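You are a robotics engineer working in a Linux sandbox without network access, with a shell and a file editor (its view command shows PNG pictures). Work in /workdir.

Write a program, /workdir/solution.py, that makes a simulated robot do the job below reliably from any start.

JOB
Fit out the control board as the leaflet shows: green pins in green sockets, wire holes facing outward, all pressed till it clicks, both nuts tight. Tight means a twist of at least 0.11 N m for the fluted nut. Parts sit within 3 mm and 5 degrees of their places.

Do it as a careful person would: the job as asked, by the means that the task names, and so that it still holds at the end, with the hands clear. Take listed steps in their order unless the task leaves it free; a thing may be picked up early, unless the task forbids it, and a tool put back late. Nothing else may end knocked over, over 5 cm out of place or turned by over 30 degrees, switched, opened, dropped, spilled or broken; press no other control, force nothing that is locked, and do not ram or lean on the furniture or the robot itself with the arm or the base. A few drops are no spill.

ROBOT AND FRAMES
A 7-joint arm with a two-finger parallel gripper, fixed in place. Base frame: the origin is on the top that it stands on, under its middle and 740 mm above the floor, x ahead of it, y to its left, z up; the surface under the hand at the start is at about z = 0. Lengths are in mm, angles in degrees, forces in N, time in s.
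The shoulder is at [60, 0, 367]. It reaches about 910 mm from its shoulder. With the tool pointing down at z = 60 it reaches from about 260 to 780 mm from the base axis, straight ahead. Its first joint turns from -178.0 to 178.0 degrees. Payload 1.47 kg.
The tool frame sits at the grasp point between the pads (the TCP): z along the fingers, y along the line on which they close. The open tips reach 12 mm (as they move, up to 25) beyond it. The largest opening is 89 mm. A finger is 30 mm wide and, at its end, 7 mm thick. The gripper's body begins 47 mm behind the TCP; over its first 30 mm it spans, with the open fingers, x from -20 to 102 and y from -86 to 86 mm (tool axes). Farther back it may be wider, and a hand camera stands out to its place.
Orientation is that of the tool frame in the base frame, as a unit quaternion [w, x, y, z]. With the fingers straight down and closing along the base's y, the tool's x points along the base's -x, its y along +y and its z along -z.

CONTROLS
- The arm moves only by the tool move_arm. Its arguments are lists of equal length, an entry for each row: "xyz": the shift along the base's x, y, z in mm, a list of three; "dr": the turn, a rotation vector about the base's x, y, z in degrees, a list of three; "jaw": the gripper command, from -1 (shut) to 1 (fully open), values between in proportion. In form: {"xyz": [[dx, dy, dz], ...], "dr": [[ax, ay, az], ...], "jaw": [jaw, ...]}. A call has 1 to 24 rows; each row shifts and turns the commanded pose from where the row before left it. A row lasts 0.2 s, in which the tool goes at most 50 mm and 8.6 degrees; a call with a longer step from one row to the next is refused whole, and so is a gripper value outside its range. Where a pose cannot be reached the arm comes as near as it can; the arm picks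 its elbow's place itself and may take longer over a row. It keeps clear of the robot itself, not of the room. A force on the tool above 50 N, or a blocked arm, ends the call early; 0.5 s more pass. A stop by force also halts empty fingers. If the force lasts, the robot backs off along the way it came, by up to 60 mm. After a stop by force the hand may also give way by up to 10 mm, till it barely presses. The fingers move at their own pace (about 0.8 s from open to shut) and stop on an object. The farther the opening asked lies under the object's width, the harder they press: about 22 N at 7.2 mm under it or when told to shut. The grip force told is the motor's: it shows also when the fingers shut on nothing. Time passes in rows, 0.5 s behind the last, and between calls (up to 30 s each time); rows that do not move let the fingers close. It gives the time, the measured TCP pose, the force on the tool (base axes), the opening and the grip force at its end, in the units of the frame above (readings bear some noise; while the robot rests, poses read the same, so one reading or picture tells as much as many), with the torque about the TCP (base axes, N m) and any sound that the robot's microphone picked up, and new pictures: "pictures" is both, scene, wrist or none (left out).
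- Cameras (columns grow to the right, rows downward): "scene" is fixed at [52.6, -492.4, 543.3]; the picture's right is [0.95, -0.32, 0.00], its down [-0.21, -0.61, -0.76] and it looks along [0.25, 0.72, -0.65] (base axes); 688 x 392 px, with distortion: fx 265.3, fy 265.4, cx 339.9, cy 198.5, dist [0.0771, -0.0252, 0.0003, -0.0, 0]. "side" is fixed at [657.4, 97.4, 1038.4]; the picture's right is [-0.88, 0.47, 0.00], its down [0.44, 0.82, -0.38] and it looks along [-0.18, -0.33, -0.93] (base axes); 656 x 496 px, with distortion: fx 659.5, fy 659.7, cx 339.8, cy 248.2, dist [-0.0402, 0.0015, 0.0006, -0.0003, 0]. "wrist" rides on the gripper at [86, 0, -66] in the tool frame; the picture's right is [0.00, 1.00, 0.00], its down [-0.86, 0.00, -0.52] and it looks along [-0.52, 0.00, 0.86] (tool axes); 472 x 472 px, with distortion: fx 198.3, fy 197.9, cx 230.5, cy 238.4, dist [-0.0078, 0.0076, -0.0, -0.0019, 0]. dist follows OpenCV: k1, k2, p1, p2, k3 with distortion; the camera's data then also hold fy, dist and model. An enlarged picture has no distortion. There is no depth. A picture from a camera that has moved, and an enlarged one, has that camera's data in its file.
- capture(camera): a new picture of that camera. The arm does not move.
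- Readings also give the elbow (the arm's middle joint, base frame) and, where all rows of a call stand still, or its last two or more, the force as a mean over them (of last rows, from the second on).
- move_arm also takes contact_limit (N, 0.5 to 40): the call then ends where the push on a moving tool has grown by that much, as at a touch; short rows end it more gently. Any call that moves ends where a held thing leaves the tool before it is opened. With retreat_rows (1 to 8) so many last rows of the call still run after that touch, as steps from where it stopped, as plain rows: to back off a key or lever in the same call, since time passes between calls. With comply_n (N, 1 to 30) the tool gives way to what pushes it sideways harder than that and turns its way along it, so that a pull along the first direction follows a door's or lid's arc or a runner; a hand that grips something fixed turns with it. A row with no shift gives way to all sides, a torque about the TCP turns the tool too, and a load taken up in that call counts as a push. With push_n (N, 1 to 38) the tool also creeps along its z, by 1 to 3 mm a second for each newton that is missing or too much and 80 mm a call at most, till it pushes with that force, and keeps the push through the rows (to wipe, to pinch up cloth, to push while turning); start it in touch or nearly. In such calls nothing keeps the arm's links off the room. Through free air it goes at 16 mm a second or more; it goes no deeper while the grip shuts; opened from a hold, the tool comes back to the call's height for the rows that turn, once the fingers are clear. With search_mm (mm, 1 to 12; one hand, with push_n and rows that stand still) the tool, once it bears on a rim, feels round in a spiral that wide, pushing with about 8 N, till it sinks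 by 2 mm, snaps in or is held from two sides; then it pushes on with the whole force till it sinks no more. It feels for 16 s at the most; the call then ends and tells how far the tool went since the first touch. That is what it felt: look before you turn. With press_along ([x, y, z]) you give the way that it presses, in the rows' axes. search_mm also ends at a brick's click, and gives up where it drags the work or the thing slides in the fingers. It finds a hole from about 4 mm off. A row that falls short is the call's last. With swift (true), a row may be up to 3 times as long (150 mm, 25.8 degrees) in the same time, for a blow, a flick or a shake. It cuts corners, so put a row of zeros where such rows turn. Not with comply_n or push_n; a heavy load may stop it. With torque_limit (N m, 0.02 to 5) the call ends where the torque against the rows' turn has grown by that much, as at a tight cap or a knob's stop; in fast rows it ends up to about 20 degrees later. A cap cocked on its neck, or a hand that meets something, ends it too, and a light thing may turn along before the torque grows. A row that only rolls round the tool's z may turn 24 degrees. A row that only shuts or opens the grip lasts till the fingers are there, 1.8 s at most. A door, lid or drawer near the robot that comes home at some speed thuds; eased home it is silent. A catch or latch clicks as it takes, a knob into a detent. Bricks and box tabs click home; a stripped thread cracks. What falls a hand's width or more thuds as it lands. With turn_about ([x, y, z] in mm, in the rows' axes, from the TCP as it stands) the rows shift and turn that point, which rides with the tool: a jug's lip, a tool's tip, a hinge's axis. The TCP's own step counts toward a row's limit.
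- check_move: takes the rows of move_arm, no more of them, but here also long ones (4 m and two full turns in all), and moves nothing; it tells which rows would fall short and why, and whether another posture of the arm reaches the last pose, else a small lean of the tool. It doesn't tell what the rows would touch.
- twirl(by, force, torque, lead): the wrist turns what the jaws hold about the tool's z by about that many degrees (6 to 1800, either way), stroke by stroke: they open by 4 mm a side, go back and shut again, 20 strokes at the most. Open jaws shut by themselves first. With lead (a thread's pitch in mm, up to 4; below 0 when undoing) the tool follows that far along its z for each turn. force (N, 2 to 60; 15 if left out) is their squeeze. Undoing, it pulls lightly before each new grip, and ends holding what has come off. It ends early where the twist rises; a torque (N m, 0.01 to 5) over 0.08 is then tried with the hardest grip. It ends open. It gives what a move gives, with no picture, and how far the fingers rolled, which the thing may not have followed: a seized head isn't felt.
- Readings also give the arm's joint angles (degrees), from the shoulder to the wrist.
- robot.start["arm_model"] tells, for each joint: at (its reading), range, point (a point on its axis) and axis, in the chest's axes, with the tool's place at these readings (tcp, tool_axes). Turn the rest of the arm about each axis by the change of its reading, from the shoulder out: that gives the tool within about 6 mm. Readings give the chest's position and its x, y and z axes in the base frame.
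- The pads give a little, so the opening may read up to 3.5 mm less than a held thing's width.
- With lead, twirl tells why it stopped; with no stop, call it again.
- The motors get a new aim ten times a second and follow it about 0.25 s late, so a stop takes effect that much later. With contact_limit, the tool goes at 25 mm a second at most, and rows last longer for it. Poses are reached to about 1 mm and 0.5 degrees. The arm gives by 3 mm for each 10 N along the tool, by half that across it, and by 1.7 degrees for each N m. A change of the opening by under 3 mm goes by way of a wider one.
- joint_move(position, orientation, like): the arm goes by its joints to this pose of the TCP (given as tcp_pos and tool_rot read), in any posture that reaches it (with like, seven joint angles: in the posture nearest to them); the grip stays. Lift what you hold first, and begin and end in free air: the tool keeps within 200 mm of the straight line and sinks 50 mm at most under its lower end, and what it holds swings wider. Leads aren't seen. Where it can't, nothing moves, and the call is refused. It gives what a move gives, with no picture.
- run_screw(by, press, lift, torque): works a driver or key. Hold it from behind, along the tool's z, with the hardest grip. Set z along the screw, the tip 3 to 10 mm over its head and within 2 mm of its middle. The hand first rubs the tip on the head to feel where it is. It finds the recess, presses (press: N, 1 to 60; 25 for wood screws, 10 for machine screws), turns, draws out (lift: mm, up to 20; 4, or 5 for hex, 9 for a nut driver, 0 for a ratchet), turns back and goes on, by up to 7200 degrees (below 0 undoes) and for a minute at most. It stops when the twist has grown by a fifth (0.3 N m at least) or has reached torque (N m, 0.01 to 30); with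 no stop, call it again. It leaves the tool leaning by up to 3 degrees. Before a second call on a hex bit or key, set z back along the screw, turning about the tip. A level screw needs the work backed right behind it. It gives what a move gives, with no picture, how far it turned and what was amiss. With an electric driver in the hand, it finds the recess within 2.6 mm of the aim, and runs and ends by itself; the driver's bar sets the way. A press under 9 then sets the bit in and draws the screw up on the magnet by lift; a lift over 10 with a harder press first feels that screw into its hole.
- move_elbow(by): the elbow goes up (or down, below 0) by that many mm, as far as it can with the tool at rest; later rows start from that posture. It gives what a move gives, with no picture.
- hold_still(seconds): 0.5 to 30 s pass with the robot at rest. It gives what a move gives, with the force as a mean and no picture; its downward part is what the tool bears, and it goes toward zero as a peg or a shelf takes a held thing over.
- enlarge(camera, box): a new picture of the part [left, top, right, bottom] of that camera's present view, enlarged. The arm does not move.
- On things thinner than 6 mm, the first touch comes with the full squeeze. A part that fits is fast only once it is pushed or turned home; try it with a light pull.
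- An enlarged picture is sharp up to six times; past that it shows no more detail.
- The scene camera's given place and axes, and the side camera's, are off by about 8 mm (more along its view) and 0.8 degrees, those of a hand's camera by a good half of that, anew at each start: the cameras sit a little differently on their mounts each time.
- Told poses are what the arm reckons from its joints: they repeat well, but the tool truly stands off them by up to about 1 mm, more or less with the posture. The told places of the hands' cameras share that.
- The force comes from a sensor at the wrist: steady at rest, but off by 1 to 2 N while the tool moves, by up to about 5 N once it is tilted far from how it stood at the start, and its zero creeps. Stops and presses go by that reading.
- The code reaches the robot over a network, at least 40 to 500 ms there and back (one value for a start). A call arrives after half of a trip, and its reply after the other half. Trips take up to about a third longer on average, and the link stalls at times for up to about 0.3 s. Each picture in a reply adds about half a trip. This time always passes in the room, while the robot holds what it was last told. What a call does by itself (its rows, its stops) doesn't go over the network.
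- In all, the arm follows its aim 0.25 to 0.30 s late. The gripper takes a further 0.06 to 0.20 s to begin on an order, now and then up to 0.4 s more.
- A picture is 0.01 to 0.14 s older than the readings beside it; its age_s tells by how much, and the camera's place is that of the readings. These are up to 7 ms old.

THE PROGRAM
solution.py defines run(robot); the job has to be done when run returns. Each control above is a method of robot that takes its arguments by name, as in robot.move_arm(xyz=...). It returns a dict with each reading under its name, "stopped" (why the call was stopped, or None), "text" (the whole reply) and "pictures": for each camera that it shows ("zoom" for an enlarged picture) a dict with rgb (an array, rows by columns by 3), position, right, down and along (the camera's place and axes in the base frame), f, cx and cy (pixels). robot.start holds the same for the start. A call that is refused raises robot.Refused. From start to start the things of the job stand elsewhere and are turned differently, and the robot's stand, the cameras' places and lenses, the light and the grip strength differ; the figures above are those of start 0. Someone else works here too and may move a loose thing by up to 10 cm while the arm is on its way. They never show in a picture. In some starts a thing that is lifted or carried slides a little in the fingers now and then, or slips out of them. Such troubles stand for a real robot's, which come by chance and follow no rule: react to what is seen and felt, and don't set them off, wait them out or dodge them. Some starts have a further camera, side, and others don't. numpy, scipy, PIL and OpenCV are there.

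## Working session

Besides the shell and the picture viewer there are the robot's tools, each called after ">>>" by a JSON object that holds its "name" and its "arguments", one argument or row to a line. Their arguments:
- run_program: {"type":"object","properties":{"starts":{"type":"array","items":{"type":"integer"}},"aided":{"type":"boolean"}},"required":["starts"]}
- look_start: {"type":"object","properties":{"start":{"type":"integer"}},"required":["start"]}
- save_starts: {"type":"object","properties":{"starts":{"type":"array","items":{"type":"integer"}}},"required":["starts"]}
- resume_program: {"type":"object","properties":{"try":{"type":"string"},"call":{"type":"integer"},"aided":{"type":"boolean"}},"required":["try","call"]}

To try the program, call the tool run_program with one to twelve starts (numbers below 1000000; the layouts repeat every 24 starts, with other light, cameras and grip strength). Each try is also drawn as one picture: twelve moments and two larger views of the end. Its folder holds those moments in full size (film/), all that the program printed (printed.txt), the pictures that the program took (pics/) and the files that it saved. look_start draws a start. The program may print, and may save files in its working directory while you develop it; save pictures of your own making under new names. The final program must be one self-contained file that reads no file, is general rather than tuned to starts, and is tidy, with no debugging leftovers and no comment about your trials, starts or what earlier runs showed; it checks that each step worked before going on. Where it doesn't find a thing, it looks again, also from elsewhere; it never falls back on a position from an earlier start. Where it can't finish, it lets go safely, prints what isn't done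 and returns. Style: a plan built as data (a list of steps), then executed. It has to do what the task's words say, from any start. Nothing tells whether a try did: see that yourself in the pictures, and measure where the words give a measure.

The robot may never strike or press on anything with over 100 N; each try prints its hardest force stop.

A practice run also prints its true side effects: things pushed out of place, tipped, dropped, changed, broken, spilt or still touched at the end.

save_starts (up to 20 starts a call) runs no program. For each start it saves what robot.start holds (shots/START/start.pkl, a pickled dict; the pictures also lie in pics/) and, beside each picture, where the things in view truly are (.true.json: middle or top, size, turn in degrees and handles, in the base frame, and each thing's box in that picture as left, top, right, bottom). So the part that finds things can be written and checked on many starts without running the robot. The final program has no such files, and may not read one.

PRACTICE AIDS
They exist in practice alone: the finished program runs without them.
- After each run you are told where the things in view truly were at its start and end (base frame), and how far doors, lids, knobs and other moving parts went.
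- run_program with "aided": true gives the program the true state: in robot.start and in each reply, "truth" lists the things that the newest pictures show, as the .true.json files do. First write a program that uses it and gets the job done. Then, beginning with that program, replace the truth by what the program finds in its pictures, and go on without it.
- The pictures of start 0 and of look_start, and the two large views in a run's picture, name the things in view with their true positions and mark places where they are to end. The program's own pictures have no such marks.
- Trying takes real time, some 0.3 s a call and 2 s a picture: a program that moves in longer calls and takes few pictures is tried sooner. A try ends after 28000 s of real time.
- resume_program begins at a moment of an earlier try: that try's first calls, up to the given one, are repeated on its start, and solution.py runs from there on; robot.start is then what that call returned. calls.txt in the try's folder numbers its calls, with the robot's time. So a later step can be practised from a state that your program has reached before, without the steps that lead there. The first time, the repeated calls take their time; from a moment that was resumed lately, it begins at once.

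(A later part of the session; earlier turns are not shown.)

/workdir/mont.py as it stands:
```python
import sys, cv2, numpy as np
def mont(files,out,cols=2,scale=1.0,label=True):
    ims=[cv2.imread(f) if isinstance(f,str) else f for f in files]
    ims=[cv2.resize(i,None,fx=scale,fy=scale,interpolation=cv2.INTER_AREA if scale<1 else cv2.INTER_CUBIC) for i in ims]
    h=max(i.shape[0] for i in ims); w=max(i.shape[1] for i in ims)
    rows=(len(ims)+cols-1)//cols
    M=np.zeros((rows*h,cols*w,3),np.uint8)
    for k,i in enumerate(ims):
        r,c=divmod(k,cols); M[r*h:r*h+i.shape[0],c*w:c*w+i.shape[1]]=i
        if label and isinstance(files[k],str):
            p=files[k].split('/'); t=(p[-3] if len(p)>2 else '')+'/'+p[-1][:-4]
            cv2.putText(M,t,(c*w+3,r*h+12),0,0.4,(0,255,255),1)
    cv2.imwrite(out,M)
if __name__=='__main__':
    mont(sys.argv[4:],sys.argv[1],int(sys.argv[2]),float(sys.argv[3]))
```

View /workdir/tmp/a.png

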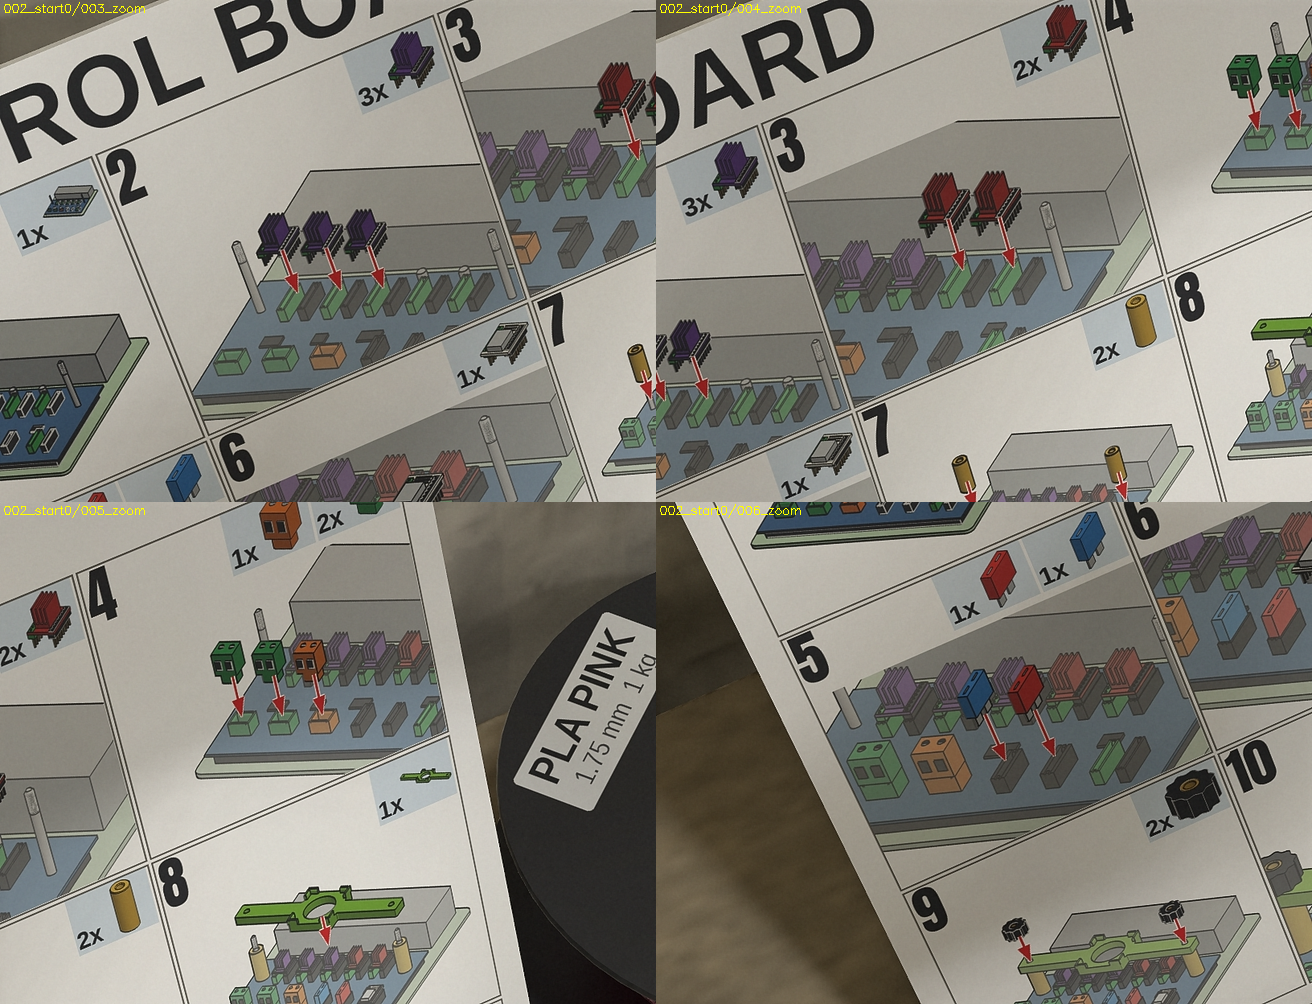

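View /workdir/tmp/b.png

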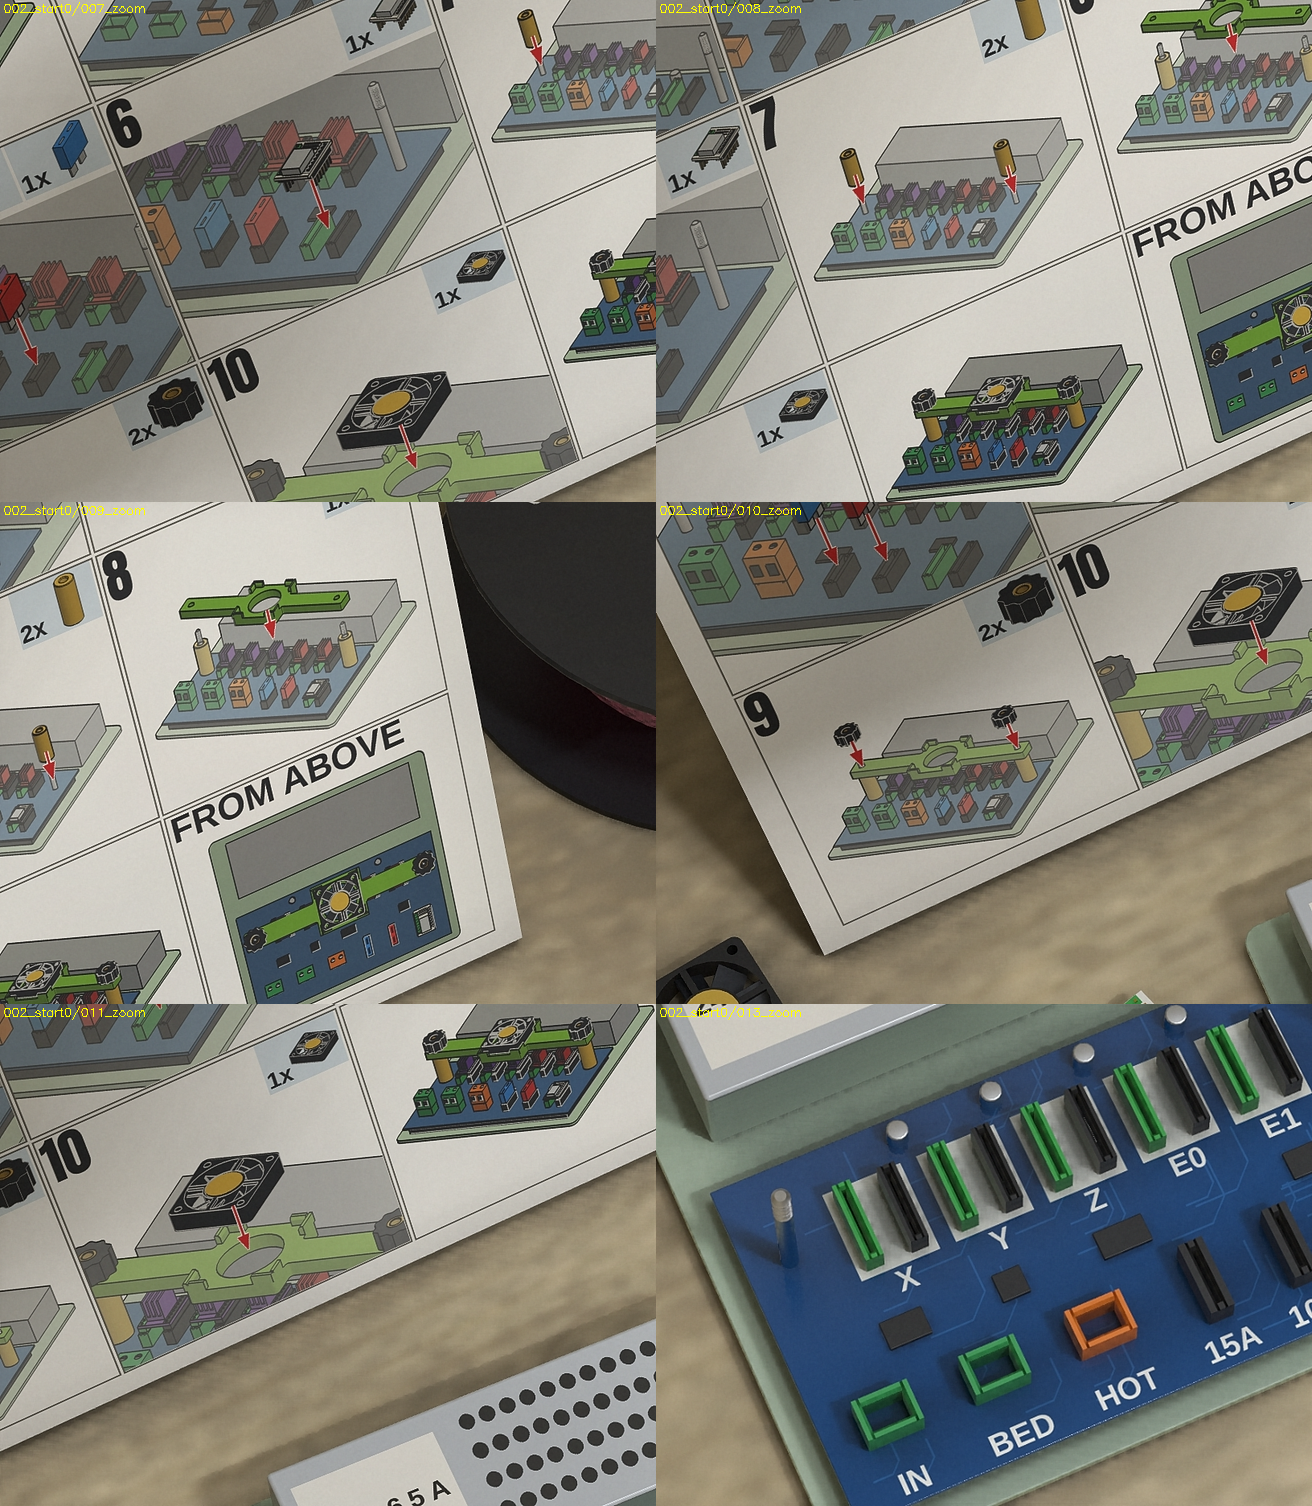

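View /workdir/tmp/c.png

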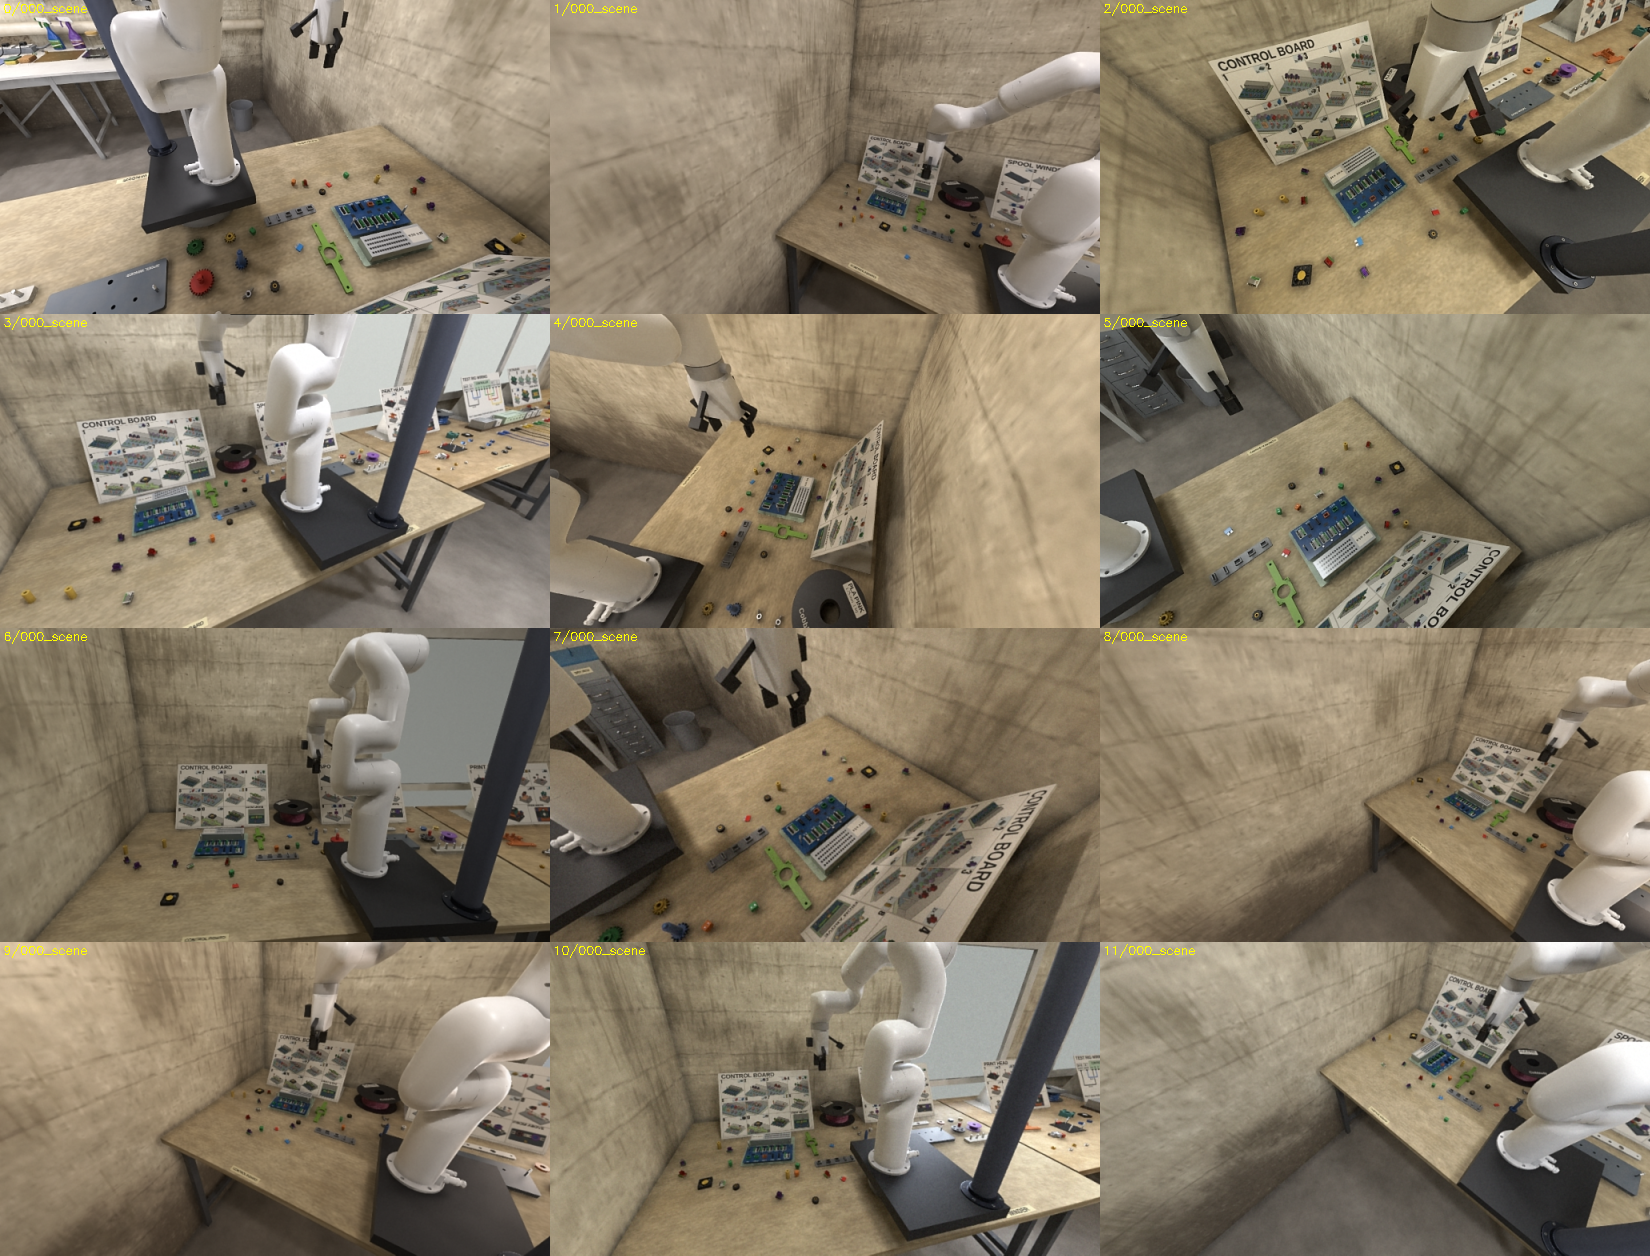

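```bash
cd /workdir; cat > tmp/t.py <<'EOF'
import json,glob,pickle,numpy as np
for s in range(12):
    st=pickle.load(open(f'shots/{s}/start.pkl','rb'))
    th={}
    for f in glob.glob(f'shots/{s}/pics/*.true.json'):
        for t in json.load(open(f))['things']:
            th[(t['name'],tuple(t['centre']))]=t
    print('==',s,st['tcp_pos'],st['tool_rot'],st['joint angles'],st['chest position'],list(st['pictures']), st['pictures']['wrist']['rgb'].shape, st['pictures']['wrist']['f'])
    print('; '.join(f"{k[0]} {[int(v) for v in k[1]]} y{int(t['yaw'])}"+(f" t{t['tilt']}" if t['tilt'] else '') for k,t in sorted(th.items())))
print(st.keys()); print({k:v for k,v in st['pictures']['wrist'].items() if k!='rgb'})
EOF
python3 tmp/t.py
```

```text
== 0 [440.9, 141.3, 345.9] [0.0, 0.0, 1.0, 0.0] [96.8, -35.3, -63.6, 125.4, -32.5, 74.8, -132.3] [0.2, -0.2, 367.1] ['scene', 'wrist', 'side'] (472, 472, 3) 198.3
axis driver [646, -83, 11] y150; axis driver [648, -263, 11] y144; axis driver [710, -171, 11] y11; control board [455, -267, 31] y176; extruder driver [329, -57, 11] y-19; extruder driver [649, -199, 11] y-46; fan bracket [285, -295, 7] y-92; flat fuse [217, -253, 3] y-57 t90; flat fuse [410, -84, 3] y-171 t90; fluted nut [126, -321, 6] y-53; radio module [593, -348, 7] y104; tall spacer [569, -123, 16] y70; tall spacer [766, -412, 16] y-148; terminal block [112, -177, 12] y-62; terminal block [292, -45, 12] y-133; terminal block [482, -72, 12] y101
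== 1 [366.3, -270.4, 267.8] [0.0, 0.0, 1.0, 0.0] [-45.9, -7.3, 4.4, 135.2, 0.7, 52.1, 138.0] [0.1, 0.1, 367.2] ['scene', 'wrist', 'side'] (472, 472, 3) 198.3
axis driver [637, -186, 11] y101; axis driver [647, -267, 11] y148; axis driver [741, -359, 11] y-122; control board [497, -333, 31] y177; extruder driver [658, -47, 11] y-164; extruder driver [699, -156, 11] y7; fan bracket [337, -342, 7] y-93; flat fuse [363, -21, 3] y-20 t90; flat fuse [544, -172, 3] y-106 t90; fluted nut [156, -205, 6] y75; radio module [724, -287, 7] y-161; tall spacer [612, -101, 16] y-170; tall spacer [660, -336, 16] y76; terminal block [207, -251, 12] y-122; terminal block [393, -160, 12] y118; terminal block [588, -147, 12] y119
== 2 [220.1, 294.1, 265.0] [0.0, 0.0, 1.0, 0.0] [54.7, -22.0, 6.6, 149.3, 3.1, 52.6, -121.1] [0.0, -0.0, 366.9] ['scene', 'wrist', 'side'] (472, 472, 3) 198.3
axis driver [76, 521, 11] y-86; axis driver [320, 753, 11] y-112; axis driver [403, 553, 11] y-44; control board [278, 411, 31] y-83; extruder driver [138, 585, 11] y111; extruder driver [315, 586, 11] y72; fan bracket [345, 235, 7] y-2; flat fuse [102, 282, 3] y163 t90; flat fuse [140, 503, 3] y-97 t90; fluted nut [377, 67, 6] y-72; radio module [190, 747, 7] y136; tall spacer [341, 698, 16] y-126; tall spacer [343, 631, 16] y167; terminal block [64, 220, 12] y-89; terminal block [272, 183, 12] y70; terminal block [292, 102, 12] y-44
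== 3 [196.0, -377.3, 342.4] [0.0, 0.0, 1.0, 0.0] [-76.2, -13.7, 5.5, 128.7, 1.5, 65.0, 108.5] [-0.0, 0.0, 367.0] ['scene', 'wrist', 'side'] (472, 472, 3) 198.3
axis driver [389, -68, 11] y-94; axis driver [577, -180, 11] y-178; axis driver [577, -63, 11] y75; control board [450, -263, 31] y180; extruder driver [496, -76, 11] y54; extruder driver [651, -303, 11] y71; fan bracket [285, -295, 7] y-92; flat fuse [138, -333, 3] y139 t90; flat fuse [289, -141, 5] y-88 t91; fluted nut [266, -104, 6] y131; radio module [547, 41, 7] y166; tall spacer [662, -25, 16] y107; tall spacer [745, -56, 16] y-43; terminal block [216, -327, 12] y-118; terminal block [330, -310, 12] y-88; terminal block [334, -49, 12] y-90
== 4 [437.3, -151.7, 330.6] [0.0, 0.0, 1.0, 0.0] [-59.0, -14.7, 34.5, 129.0, 9.2, 63.5, 150.4] [0.1, -0.1, 367.1] ['scene', 'wrist', 'side'] (472, 472, 3) 198.3
axis driver [461, -384, 11] y25; axis driver [542, -138, 11] y53; axis driver [619, -255, 11] y81; control board [450, -263, 31] y180; extruder driver [624, -364, 11] y-35; extruder driver [689, -181, 11] y-78; fan bracket [303, -291, 7] y-89; flat fuse [347, -112, 3] y67 t90; flat fuse [478, -91, 3] y-108 t90; fluted nut [217, -260, 6] y-113; radio module [760, -198, 7] y105; tall spacer [522, -92, 16] y18; tall spacer [661, -312, 16] y-108; terminal block [248, -103, 12] y-6; terminal block [415, -112, 12] y104; terminal block [569, -101, 12] y-28
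== 5 [430.4, 55.5, 312.0] [0.0, 0.002, 1.0, 0.0] [82.6, -43.4, -62.1, 134.5, -39.2, 73.7, -138.2] [-0.1, 0.1, 367.0] ['scene', 'wrist', 'side'] (472, 472, 3) 198.3
axis driver [552, -53, 11] y141; axis driver [646, -317, 11] y75; axis driver [675, -198, 11] y42; control board [461, -259, 31] y179; extruder driver [599, -330, 11] y135; extruder driver [742, -64, 11] y129; fan bracket [285, -295, 7] y-92; flat fuse [239, -57, 3] y100 t90; flat fuse [332, -213, 3] y26 t90; fluted nut [448, -40, 6] y87; radio module [499, -120, 7] y-88; tall spacer [639, -364, 16] y37; tall spacer [671, -25, 16] y-158; terminal block [376, -97, 12] y-110; terminal block [425, -121, 12] y20; terminal block [566, -143, 12] y131
== 6 [102.8, -451.9, 282.5] [0.0, -0.001, 1.0, 0.0] [-84.3, -0.1, -0.2, 124.7, 0.0, 55.4, 95.4] [-0.0, 0.1, 367.0] ['scene', 'wrist', 'side'] (472, 472, 3) 198.3
axis driver [644, -187, 11] y174; axis driver [766, -186, 11] y138; axis driver [813, -225, 11] y41; control board [494, -307, 31] y178; extruder driver [415, -431, 11] y-18; extruder driver [465, -177, 11] y-6; fan bracket [344, -349, 7] y-87; flat fuse [215, -355, 3] y-150 t90; flat fuse [435, -62, 3] y100 t90; fluted nut [294, -62, 6] y-141; radio module [592, -172, 7] y-44; tall spacer [715, -316, 16] y85; tall spacer [841, -284, 16] y-43; terminal block [198, -263, 12] y97; terminal block [283, -247, 12] y-172; terminal block [448, -109, 12] y-145
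== 7 [439.7, -133.4, 303.9] [-0.001, 0.0, 1.0, -0.001] [-57.9, -14.0, 36.5, 132.7, 9.5, 59.1, 152.9] [0.2, 0.1, 366.9] ['scene', 'wrist', 'side'] (472, 472, 3) 198.3
axis driver [651, -20, 11] y139; axis driver [749, -443, 11] y107; axis driver [785, -280, 11] y22; control board [436, -273, 31] y-180; extruder driver [576, -295, 11] y52; extruder driver [649, -155, 11] y70; fan bracket [285, -295, 7] y-92; flat fuse [292, -87, 3] y-45 t90; flat fuse [579, -135, 3] y106 t90; fluted nut [375, -64, 6] y-121; radio module [677, -93, 7] y150; tall spacer [425, -55, 16] y-5; tall spacer [579, -349, 16] y-8; terminal block [111, -277, 12] y-161; terminal block [195, -308, 12] y177; terminal block [375, -128, 12] y26
== 8 [330.7, -404.1, 339.3] [0.0, 0.0, 1.0, 0.0] [-53.9, 2.8, -2.4, 111.6, 0.1, 65.7, 123.7] [0.2, -0.2, 367.1] ['scene', 'wrist', 'side'] (472, 472, 3) 198.3
axis driver [522, -72, 11] y119; axis driver [672, -363, 11] y-159; axis driver [697, -230, 11] y-52; control board [513, -300, 31] y174; extruder driver [480, -147, 11] y-173; extruder driver [592, -141, 11] y-85; fan bracket [353, -327, 7] y-92; flat fuse [345, -150, 3] y22 t90; flat fuse [468, -80, 3] y-1 t90; fluted nut [207, -326, 6] y-38; radio module [688, -189, 7] y-93; tall spacer [744, -369, 16] y-163; tall spacer [830, -212, 16] y87; terminal block [169, -279, 12] y-125; terminal block [216, -269, 12] y-128; terminal block [417, -431, 12] y132
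== 9 [415.4, -204.6, 349.0] [0.0, 0.0, 1.0, 0.0] [-52.1, -13.1, 20.4, 126.2, 4.9, 66.1, 145.8] [0.0, 0.0, 367.0] ['scene', 'wrist', 'side'] (472, 472, 3) 198.3
axis driver [453, -119, 11] y-113; axis driver [596, 0, 11] y-92; axis driver [684, -220, 11] y-137; control board [530, -293, 31] y-175; extruder driver [655, -78, 11] y147; extruder driver [680, -322, 11] y-49; fan bracket [380, -291, 7] y-90; flat fuse [437, -34, 3] y63 t90; flat fuse [511, -77, 3] y-147 t90; fluted nut [443, -161, 6] y-36; radio module [652, -157, 7] y125; tall spacer [779, -229, 16] y-27; tall spacer [838, -204, 16] y121; terminal block [263, -209, 12] y93; terminal block [283, -263, 12] y93; terminal block [560, -38, 12] y-161
== 10 [185.1, -423.6, 319.7] [0.0, 0.0, 1.0, 0.0] [-75.7, -4.8, 2.1, 123.5, 0.2, 61.2, 106.2] [-0.0, -0.0, 367.1] ['scene', 'wrist', 'side'] (472, 472, 3) 198.3
axis driver [405, -33, 11] y56; axis driver [585, -317, 11] y-107; axis driver [738, -279, 11] y24; control board [426, -285, 31] y173; extruder driver [237, -86, 11] y-154; extruder driver [720, -212, 11] y-123; fan bracket [251, -296, 7] y-87; flat fuse [166, -258, 3] y60 t90; flat fuse [187, -59, 3] y138 t90; fluted nut [538, -108, 6] y-145; radio module [583, -131, 7] y1; tall spacer [372, -111, 16] y-4; tall spacer [629, -353, 16] y21; terminal block [332, -150, 12] y147; terminal block [340, -112, 12] y11; terminal block [570, -226, 12] y104
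== 11 [352.9, -232.2, 273.4] [0.001, -0.001, 1.0, -0.001] [-47.4, -14.8, 8.7, 141.5, 2.8, 53.1, 139.3] [-0.1, -0.2, 367.0] ['scene', 'wrist', 'side'] (472, 472, 3) 198.3
axis driver [504, -41, 11] y-29; axis driver [612, -140, 11] y5; axis driver [861, -177, 11] y73; control board [524, -280, 31] y-96; extruder driver [493, -121, 11] y109; extruder driver [653, -357, 11] y-13; fan bracket [342, -282, 7] y-90; flat fuse [169, -220, 3] y-40 t90; flat fuse [363, -93, 3] y109 t90; fluted nut [277, -211, 6] y-101; radio module [685, -67, 7] y-102; tall spacer [399, -336, 16] y45; tall spacer [804, -250, 16] y15; terminal block [283, -2, 12] y1; terminal block [393, -211, 12] y142; terminal block [423, -121, 12] y-161
dict_keys(['stopped', 'text', 'time', 'tcp_pos', 'tool_rot', 'contact_force', 'moment', 'gripper_width', 'gripper_force', 'joint angles', 'elbow', 'chest position', 'chest axes', 'pictures', 'arm_model'])
{'position': array([ 263.6, -231.6,  338.4]), 'right': array([-6.0e-04,  1.0e+00, -1.1e-03]), 'down': array([0.8552, 0.0011, 0.5182]), 'along': array([ 5.182e-01, -7.000e-04, -8.552e-01]), 'f': 198.3, 'cx': 230.5, 'cy': 238.4, 'fy': 197.9, 'dist': array([-0.0078,  0.0076, -0.    , -0.0019,  0.    ]), 'model': 'radial', 'age_s': 0.035}
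```

```bash
cd /workdir; cat > lib.py <<'EOF'
import numpy as np, cv2, pickle
from scipy.spatial.transform import Rotation as Rot
def q2R(q): return Rot.from_quat([q[1],q[2],q[3],q[0]]).as_matrix()
def R2q(R):
    q=Rot.from_matrix(R).as_quat(); return [float(q[3]),float(q[0]),float(q[1]),float(q[2])]
def Rz(a): return Rot.from_euler('z',a,degrees=True).as_matrix()
def Ry(a): return Rot.from_euler('y',a,degrees=True).as_matrix()
def Rx(a): return Rot.from_euler('x',a,degrees=True).as_matrix()
DOWN=np.diag([-1.,1,-1])
def down(yaw,pitch=0): return Rz(yaw)@Ry(pitch)@DOWN
class Arm:
    def __init__(s,robot):
        s.r=robot; s.last=robot.start; s.jaw=1.0
    @property
    def p(s): return np.array(s.last['tcp_pos'],float)
    @property
    def R(s): return q2R(s.last['tool_rot'])
    def show(s,tag=''):
        l=s.last
        print(tag,'t',l['time'],'p',l['tcp_pos'],'q',l['tool_rot'],'F',l['contact_force'],'M',l['moment'],'w',l['gripper_width'],l['gripper_force'],'j',l['joint angles'],l['stopped'],l.get('sound',''))
    def goto(s,p,R=None,jaw=None,step=45,**kw):
        if jaw is not None: s.jaw=jaw
        R=s.R if R is None else R
        d=np.array(p,float)-s.p; w=Rot.from_matrix(R@s.R.T).as_rotvec(degrees=True)
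        n=int(max(1,np.ceil(np.linalg.norm(d)/step),np.ceil(np.linalg.norm(w)/8)))
        k=n
        while k>0:
            m=min(k,24); k-=m
            s.last=s.r.move_arm(xyz=[list(map(float,d/n))]*m,dr=[list(map(float,w/n))]*m,jaw=[s.jaw]*m,**kw)
            if s.last['stopped']: break
        return s.last
    def grip(s,jaw):
        s.jaw=jaw
        s.last=s.r.move_arm(xyz=[[0,0,0]],dr=[[0,0,0]],jaw=[jaw]); return s.last
def project(pic,P):
    d=np.atleast_2d(P)-np.array(pic['position']); z=d@np.array(pic['along'])
    return np.c_[pic['cx']+pic['f']*(d@np.array(pic['right']))/z,pic['cy']+pic.get('fy',pic['f'])*(d@np.array(pic['down']))/z]
EOF
cat > solution.py <<'EOF'
import sys; sys.path.insert(0,'/workdir')
from lib import *
def run(robot):
    a=Arm(robot)
    for c in ([500,253],[255,246],[430,331],[474,197],[395,357],[495,318],[263,337],[236,371],[330,354],[181,243],[443,306],[430,195]):
        w=55 if c[0] in (500,430) and c[1]<300 else 30
        r=robot.enlarge(camera='side',box=[c[0]-w,c[1]-w,c[0]+w,c[1]+w])
    a.goto([440,-100,300],down(-90)); a.show()
    r=robot.capture(camera='wrist'); print(r['text'], r.keys())
    a.goto([455,-230,140],down(-90)); a.show()
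    r=robot.capture(camera='wrist')
    r=robot.enlarge(camera='wrist',box=[136,136,336,336]); print(r['text'],{k:v for k,v in r['pictures']['zoom'].items() if k!='rgb'},r['pictures']['zoom']['rgb'].shape)
    for j in (0.5,0,-0.5,-0.8,-1):
        a.grip(j); a.show(); r=robot.capture(camera='wrist')
    print(a.last['text'])
EOF
```

```text
(no output)
```

>>> {"name": "run_program", "arguments": {
  "starts": [0]
}}

```text
start 0: the program ran to its end; ended at 14 s after 27 calls; force stops 0; side effects: none; picture: runs/003_start0/film.png
truly, at the start (base frame, mm): control board middle [455.0, -267.0, 31.0], turned 176.0 degrees; tall spacer middle [569.0, -123.0, 16.0], turned 70.0 degrees; tall spacer middle [766.0, -412.0, 16.0], turned -148.0 degrees; fan bracket middle [285.0, -295.0, 7.0], turned -92.0 degrees; axis driver middle [648.0, -263.0, 11.0], turned 144.0 degrees; axis driver middle [646.0, -83.0, 11.0], turned 150.0 degrees; axis driver middle [710.0, -171.0, 11.0], turned 11.0 degrees; extruder driver middle [649.0, -199.0, 11.0], turned -46.0 degrees; extruder driver middle [329.0, -57.0, 11.0], turned -19.0 degrees; radio module middle [593.0, -348.0, 7.0], turned 104.0 degrees; terminal block middle [112.0, -177.0, 12.0], turned -62.0 degrees; terminal block middle [482.0, -72.0, 12.0], turned 101.0 degrees; terminal block middle [292.0, -45.0, 12.0], turned -133.0 degrees; flat fuse middle [217.0, -253.0, 3.0], turned -57.0 degrees; flat fuse middle [410.0, -84.0, 3.0], turned -171.0 degrees; fluted nut middle [126.0, -321.0, 6.0], turned -53.0 degrees
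truly, at the end (base frame, mm): control board middle [455.0, -267.0, 31.0], turned 176.0 degrees; tall spacer middle [569.0, -123.0, 16.0], turned 70.0 degrees; tall spacer middle [766.0, -412.0, 16.0], turned -148.0 degrees; fan bracket middle [285.0, -295.0, 7.0], turned -92.0 degrees; axis driver middle [648.0, -263.0, 11.0], turned 144.0 degrees; axis driver middle [646.0, -83.0, 11.0], turned 150.0 degrees; axis driver middle [710.0, -171.0, 11.0], turned 11.0 degrees; extruder driver middle [649.0, -199.0, 11.0], turned -46.0 degrees; extruder driver middle [329.0, -57.0, 11.0], turned -19.0 degrees; radio module middle [593.0, -348.0, 7.0], turned 104.0 degrees; terminal block middle [112.0, -177.0, 12.0], turned -62.0 degrees; terminal block middle [482.0, -72.0, 12.0], turned 101.0 degrees; terminal block middle [292.0, -45.0, 12.0], turned -133.0 degrees; flat fuse middle [217.0, -253.0, 3.0], turned -57.0 degrees; flat fuse middle [410.0, -84.0, 3.0], turned -171.0 degrees; fluted nut middle [126.0, -321.0, 6.0], turned -53.0 degrees
 t 5.1 p [440.0, -100.5, 300.5] q [-0.002, 0.709, 0.705, -0.001] F [0.6, 0.2, -0.2] M [-0.03, 0.09, 0.0] w 89.0 0.1 j [57.9, -33.1, -64.6, 133.0, -32.4, 66.6, -78.0] None 
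taken dict_keys(['stopped', 'text', 'taken', 'pictures'])
 t 6.9 p [454.6, -229.4, 139.3] q [-0.001, 0.705, 0.709, -0.001] F [0.2, -0.2, -0.5] M [0.01, 0.03, 0.0] w 89.0 0.0 j [85.4, -37.8, -114.5, 127.9, -50.0, 46.7, -85.6] None 
2.35 times; it has an f, cx and cy of its own {'position': array([ 453.3, -142.7,  206. ]), 'right': array([1.0e+00, 4.4e-03, 5.0e-04]), 'down': array([ 0.0035, -0.8549,  0.5187]), 'along': array([ 0.0027, -0.5187, -0.8549]), 'f': 465.3, 'cx': 222.1, 'cy': 241.6, 'age_s': 0.033} (472, 472, 3)
 t 8.5 p [454.4, -229.4, 139.1] q [0.001, 0.705, 0.709, -0.001] F [0.3, 0.0, -0.2] M [0.01, 0.05, 0.0] w 66.9 0.0 j [85.4, -37.7, -114.6, 128.1, -50.2, 46.5, -85.4] None 
 t 9.9 p [454.4, -229.4, 139.1] q [0.001, 0.705, 0.709, -0.001] F [0.4, 0.0, -0.3] M [0.0, 0.05, 0.0] w 44.8 0.1 j [85.4, -37.7, -114.6, 128.1, -50.2, 46.5, -85.4] None 
 t 11.3 p [454.4, -229.4, 139.0] q [0.001, 0.705, 0.709, -0.001] F [0.4, 0.0, -0.3] M [0.0, 0.06, 0.0] w 22.1 0.0 j [85.4, -37.7, -114.6, 128.1, -50.2, 46.5, -85.4] None 
 t 12.5 p [454.2, -229.4, 139.9] q [0.001, 0.705, 0.709, -0.001] F [0.6, -0.1, 0.0] M [0.01, 0.09, 0.0] w 9.6 0.0 j [85.2, -37.6, -114.4, 128.1, -50.1, 46.6, -85.5] None 
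 t 13.7 p [454.2, -229.5, 139.9] q [0.001, 0.705, 0.709, 0.0] F [0.5, -0.1, -0.1] M [0.02, 0.07, 0.0] w 0.0 18.0 j [85.2, -37.6, -114.4, 128.1, -50.1, 46.6, -85.5] None 
time: 13.7
tcp_pos: [454.2, -229.5, 139.9]
tool_rot: [0.001, 0.705, 0.709, 0.0]
contact_force: [0.5, -0.1, -0.1]
mean force: [0.53, -0.03, -0.11]
moment: [0.02, 0.07, 0.0]
gripper_width: 0.0
gripper_force: 18.0
joint angles: [85.2, -37.6, -114.4, 128.1, -50.1, 46.6, -85.5]
elbow: [91.1, -199.0, 586.0]
joints allow a turn about the tool's z of: [290.0, -100.0]
chest position: [0.2, -0.2, 367.1]
chest axes: [[1.0, 0.0, 0.0], [0.0, 1.0, 0.0], [0.0, 0.0, 1.0]]
```

```bash
cd /workdir; P=runs/003_start0/pics; ls $P | grep png | tr '\n' ' '; python3 mont.py tmp/a.png 4 0.6 $P/00{1..9}_zoom.png $P/01{0,1,2}_zoom.png; python3 mont.py tmp/b.png 3 1 $P/013_wrist.png $P/014_wrist.png $P/015_zoom.png $P/017_wrist.png $P/018_wrist.png $P/020_wrist.png
```

```text
000_scene.png 000_side.png 000_wrist.png 001_zoom.png 002_zoom.png 003_zoom.png 004_zoom.png 005_zoom.png 006_zoom.png 007_zoom.png 008_zoom.png 009_zoom.png 010_zoom.png 011_zoom.png 012_zoom.png 015_wrist.png 017_wrist.png 018_zoom.png 020_wrist.png 022_wrist.png 025_wrist.png 027_wrist.png 029_wrist.png [ WARN:0@0.005] global loadsave.cpp:275 findDecoder imread_('runs/003_start0/pics/013_wrist.png'): can't open/read file: check file path/integrity
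[ WARN:0@0.005] global loadsave.cpp:275 findDecoder imread_('runs/003_start0/pics/014_wrist.png'): can't open/read file: check file path/integrity
[ WARN:0@0.005] global loadsave.cpp:275 findDecoder imread_('runs/003_start0/pics/015_zoom.png'): can't open/read file: check file path/integrity
[ WARN:0@0.012] global loadsave.cpp:275 findDecoder imread_('runs/003_start0/pics/018_wrist.png'): can't open/read file: check file path/integrity
Traceback (most recent call last):
  File "/workdir/mont.py", line 15, in <module>
    mont(sys.argv[4:],sys.argv[1],int(sys.argv[2]),float(sys.argv[3]))
    ~~~~^^^^^^^^^^^^^^^^^^^^^^^^^^^^^^^^^^^^^^^^^^^^^^^^^^^^^^^^^^^^^^
  File "/workdir/mont.py", line 4, in mont
    ims=[cv2.resize(i,None,fx=scale,fy=scale,interpolation=cv2.INTER_AREA if scale<1 else cv2.INTER_CUBIC) for i in ims]
         ~~~~~~~~~~^^^^^^^^^^^^^^^^^^^^^^^^^^^^^^^^^^^^^^^^^^^^^^^^^^^^^^^^^^^^^^^^^^^^^^^^^^^^^^^^^^^^^^^
cv2.error: OpenCV(4.12.0) /io/opencv/modules/imgproc/src/resize.cpp:4208: error: (-215:Assertion failed) !ssize.empty() in function 'resize'
```

View /workdir/tmp/a.png

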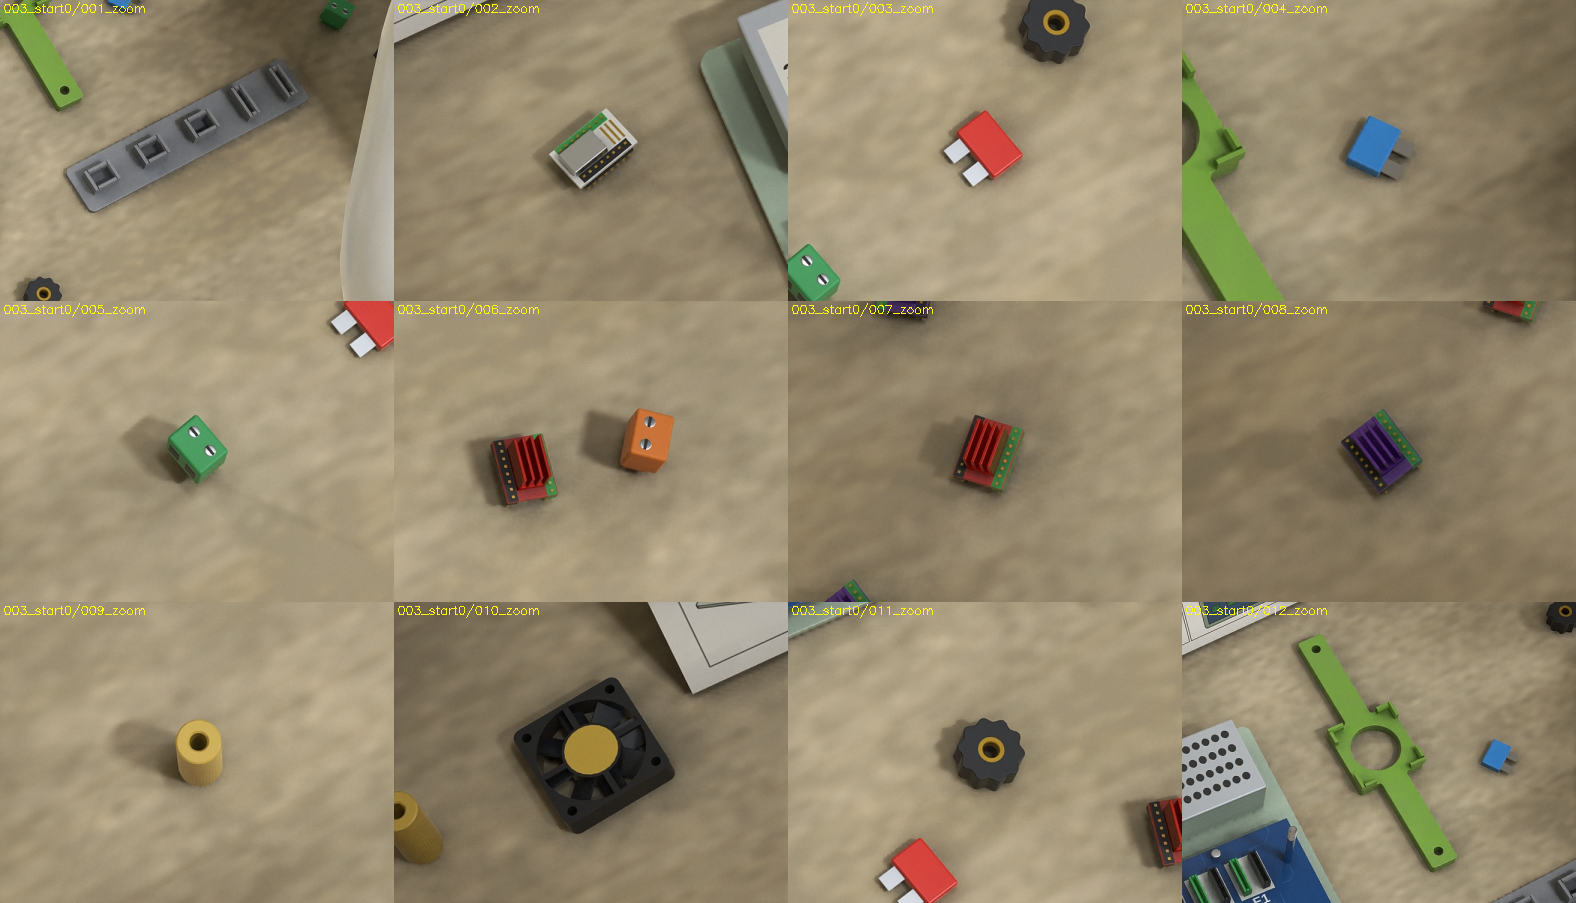

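View /workdir/tmp/b.png

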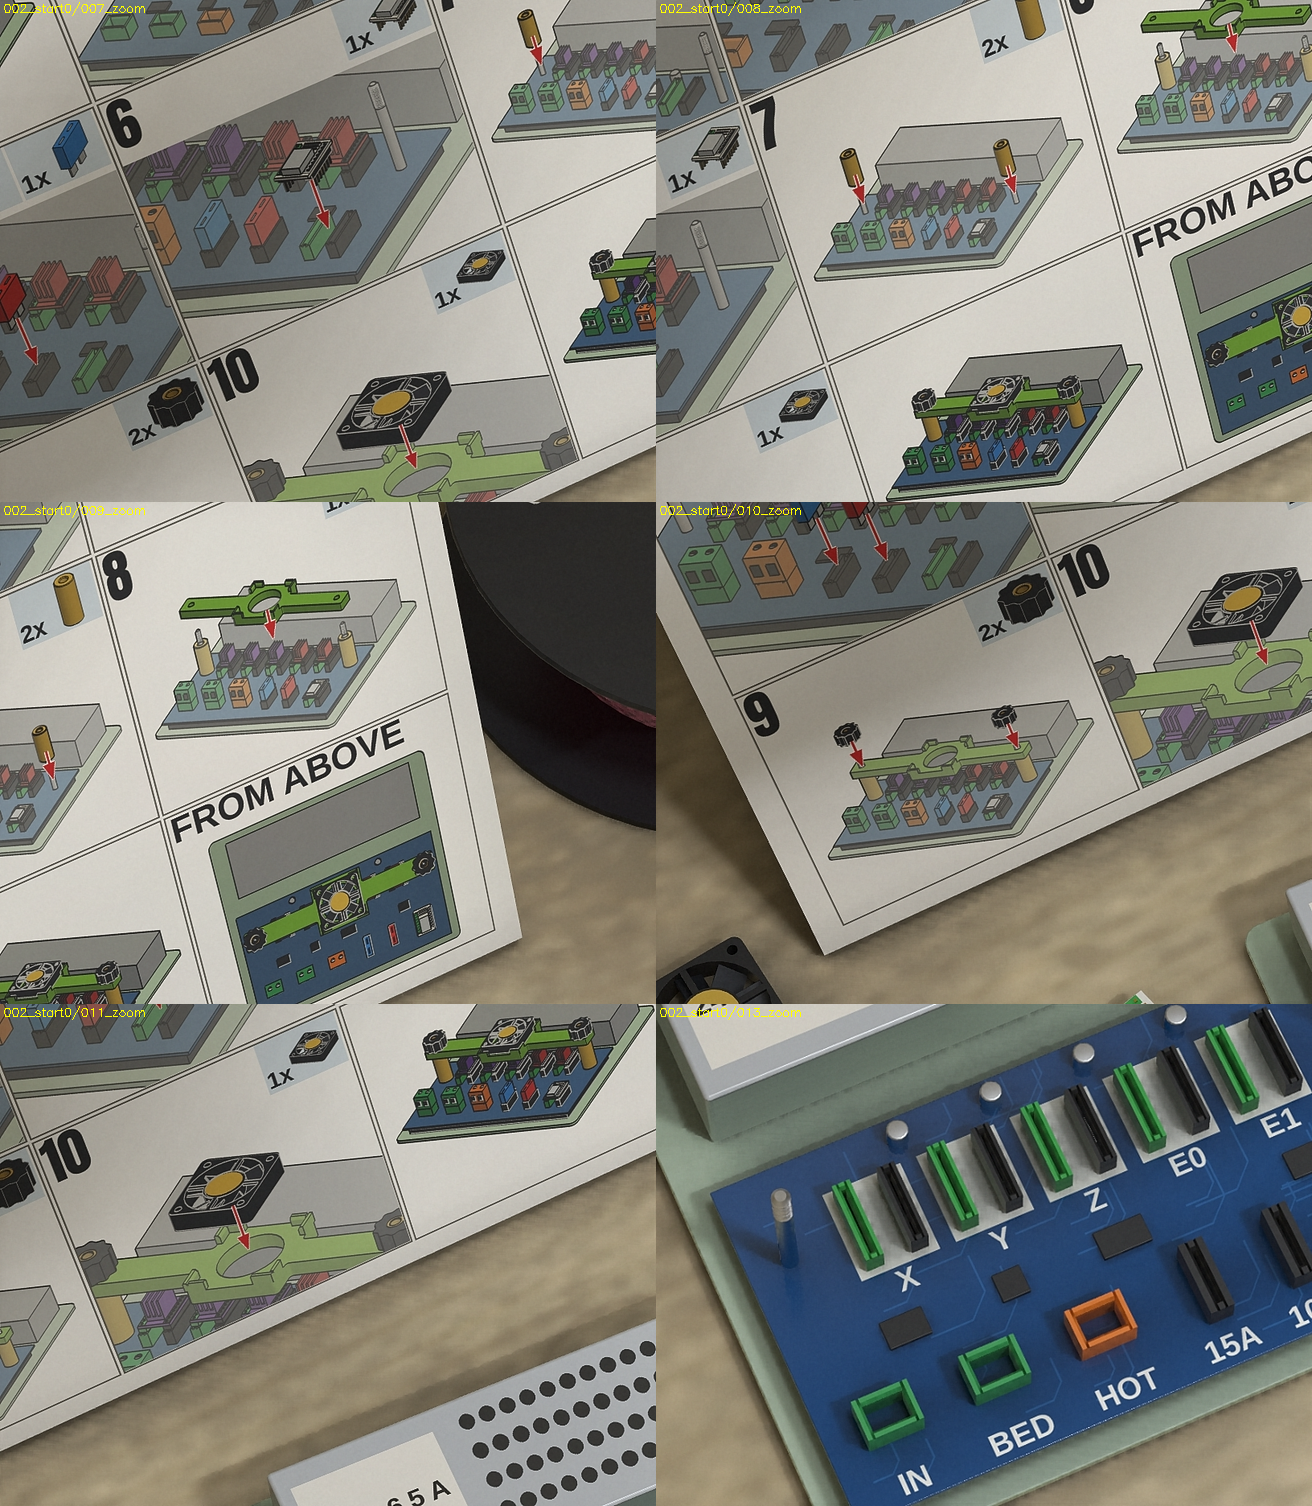

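```bash
cd /workdir; P=runs/003_start0/pics; python3 mont.py tmp/b.png 3 1 $P/015_wrist.png $P/017_wrist.png $P/018_zoom.png $P/022_wrist.png $P/025_wrist.png $P/029_wrist.png; cat runs/003_start0/calls.txt | cut -c1-200 | tail -16
```

```text
12 2.0 s enlarge
13 5.1 s move_arm
14 5.2 s capture
15 6.9 s move_arm
16 7.0 s capture
17 7.2 s enlarge
18 8.5 s move_arm
19 8.6 s capture
20 9.9 s move_arm
21 10.0 s capture
22 11.3 s move_arm
23 11.4 s capture
24 12.5 s move_arm
25 12.6 s capture
26 13.7 s move_arm
27 13.8 s capture
```

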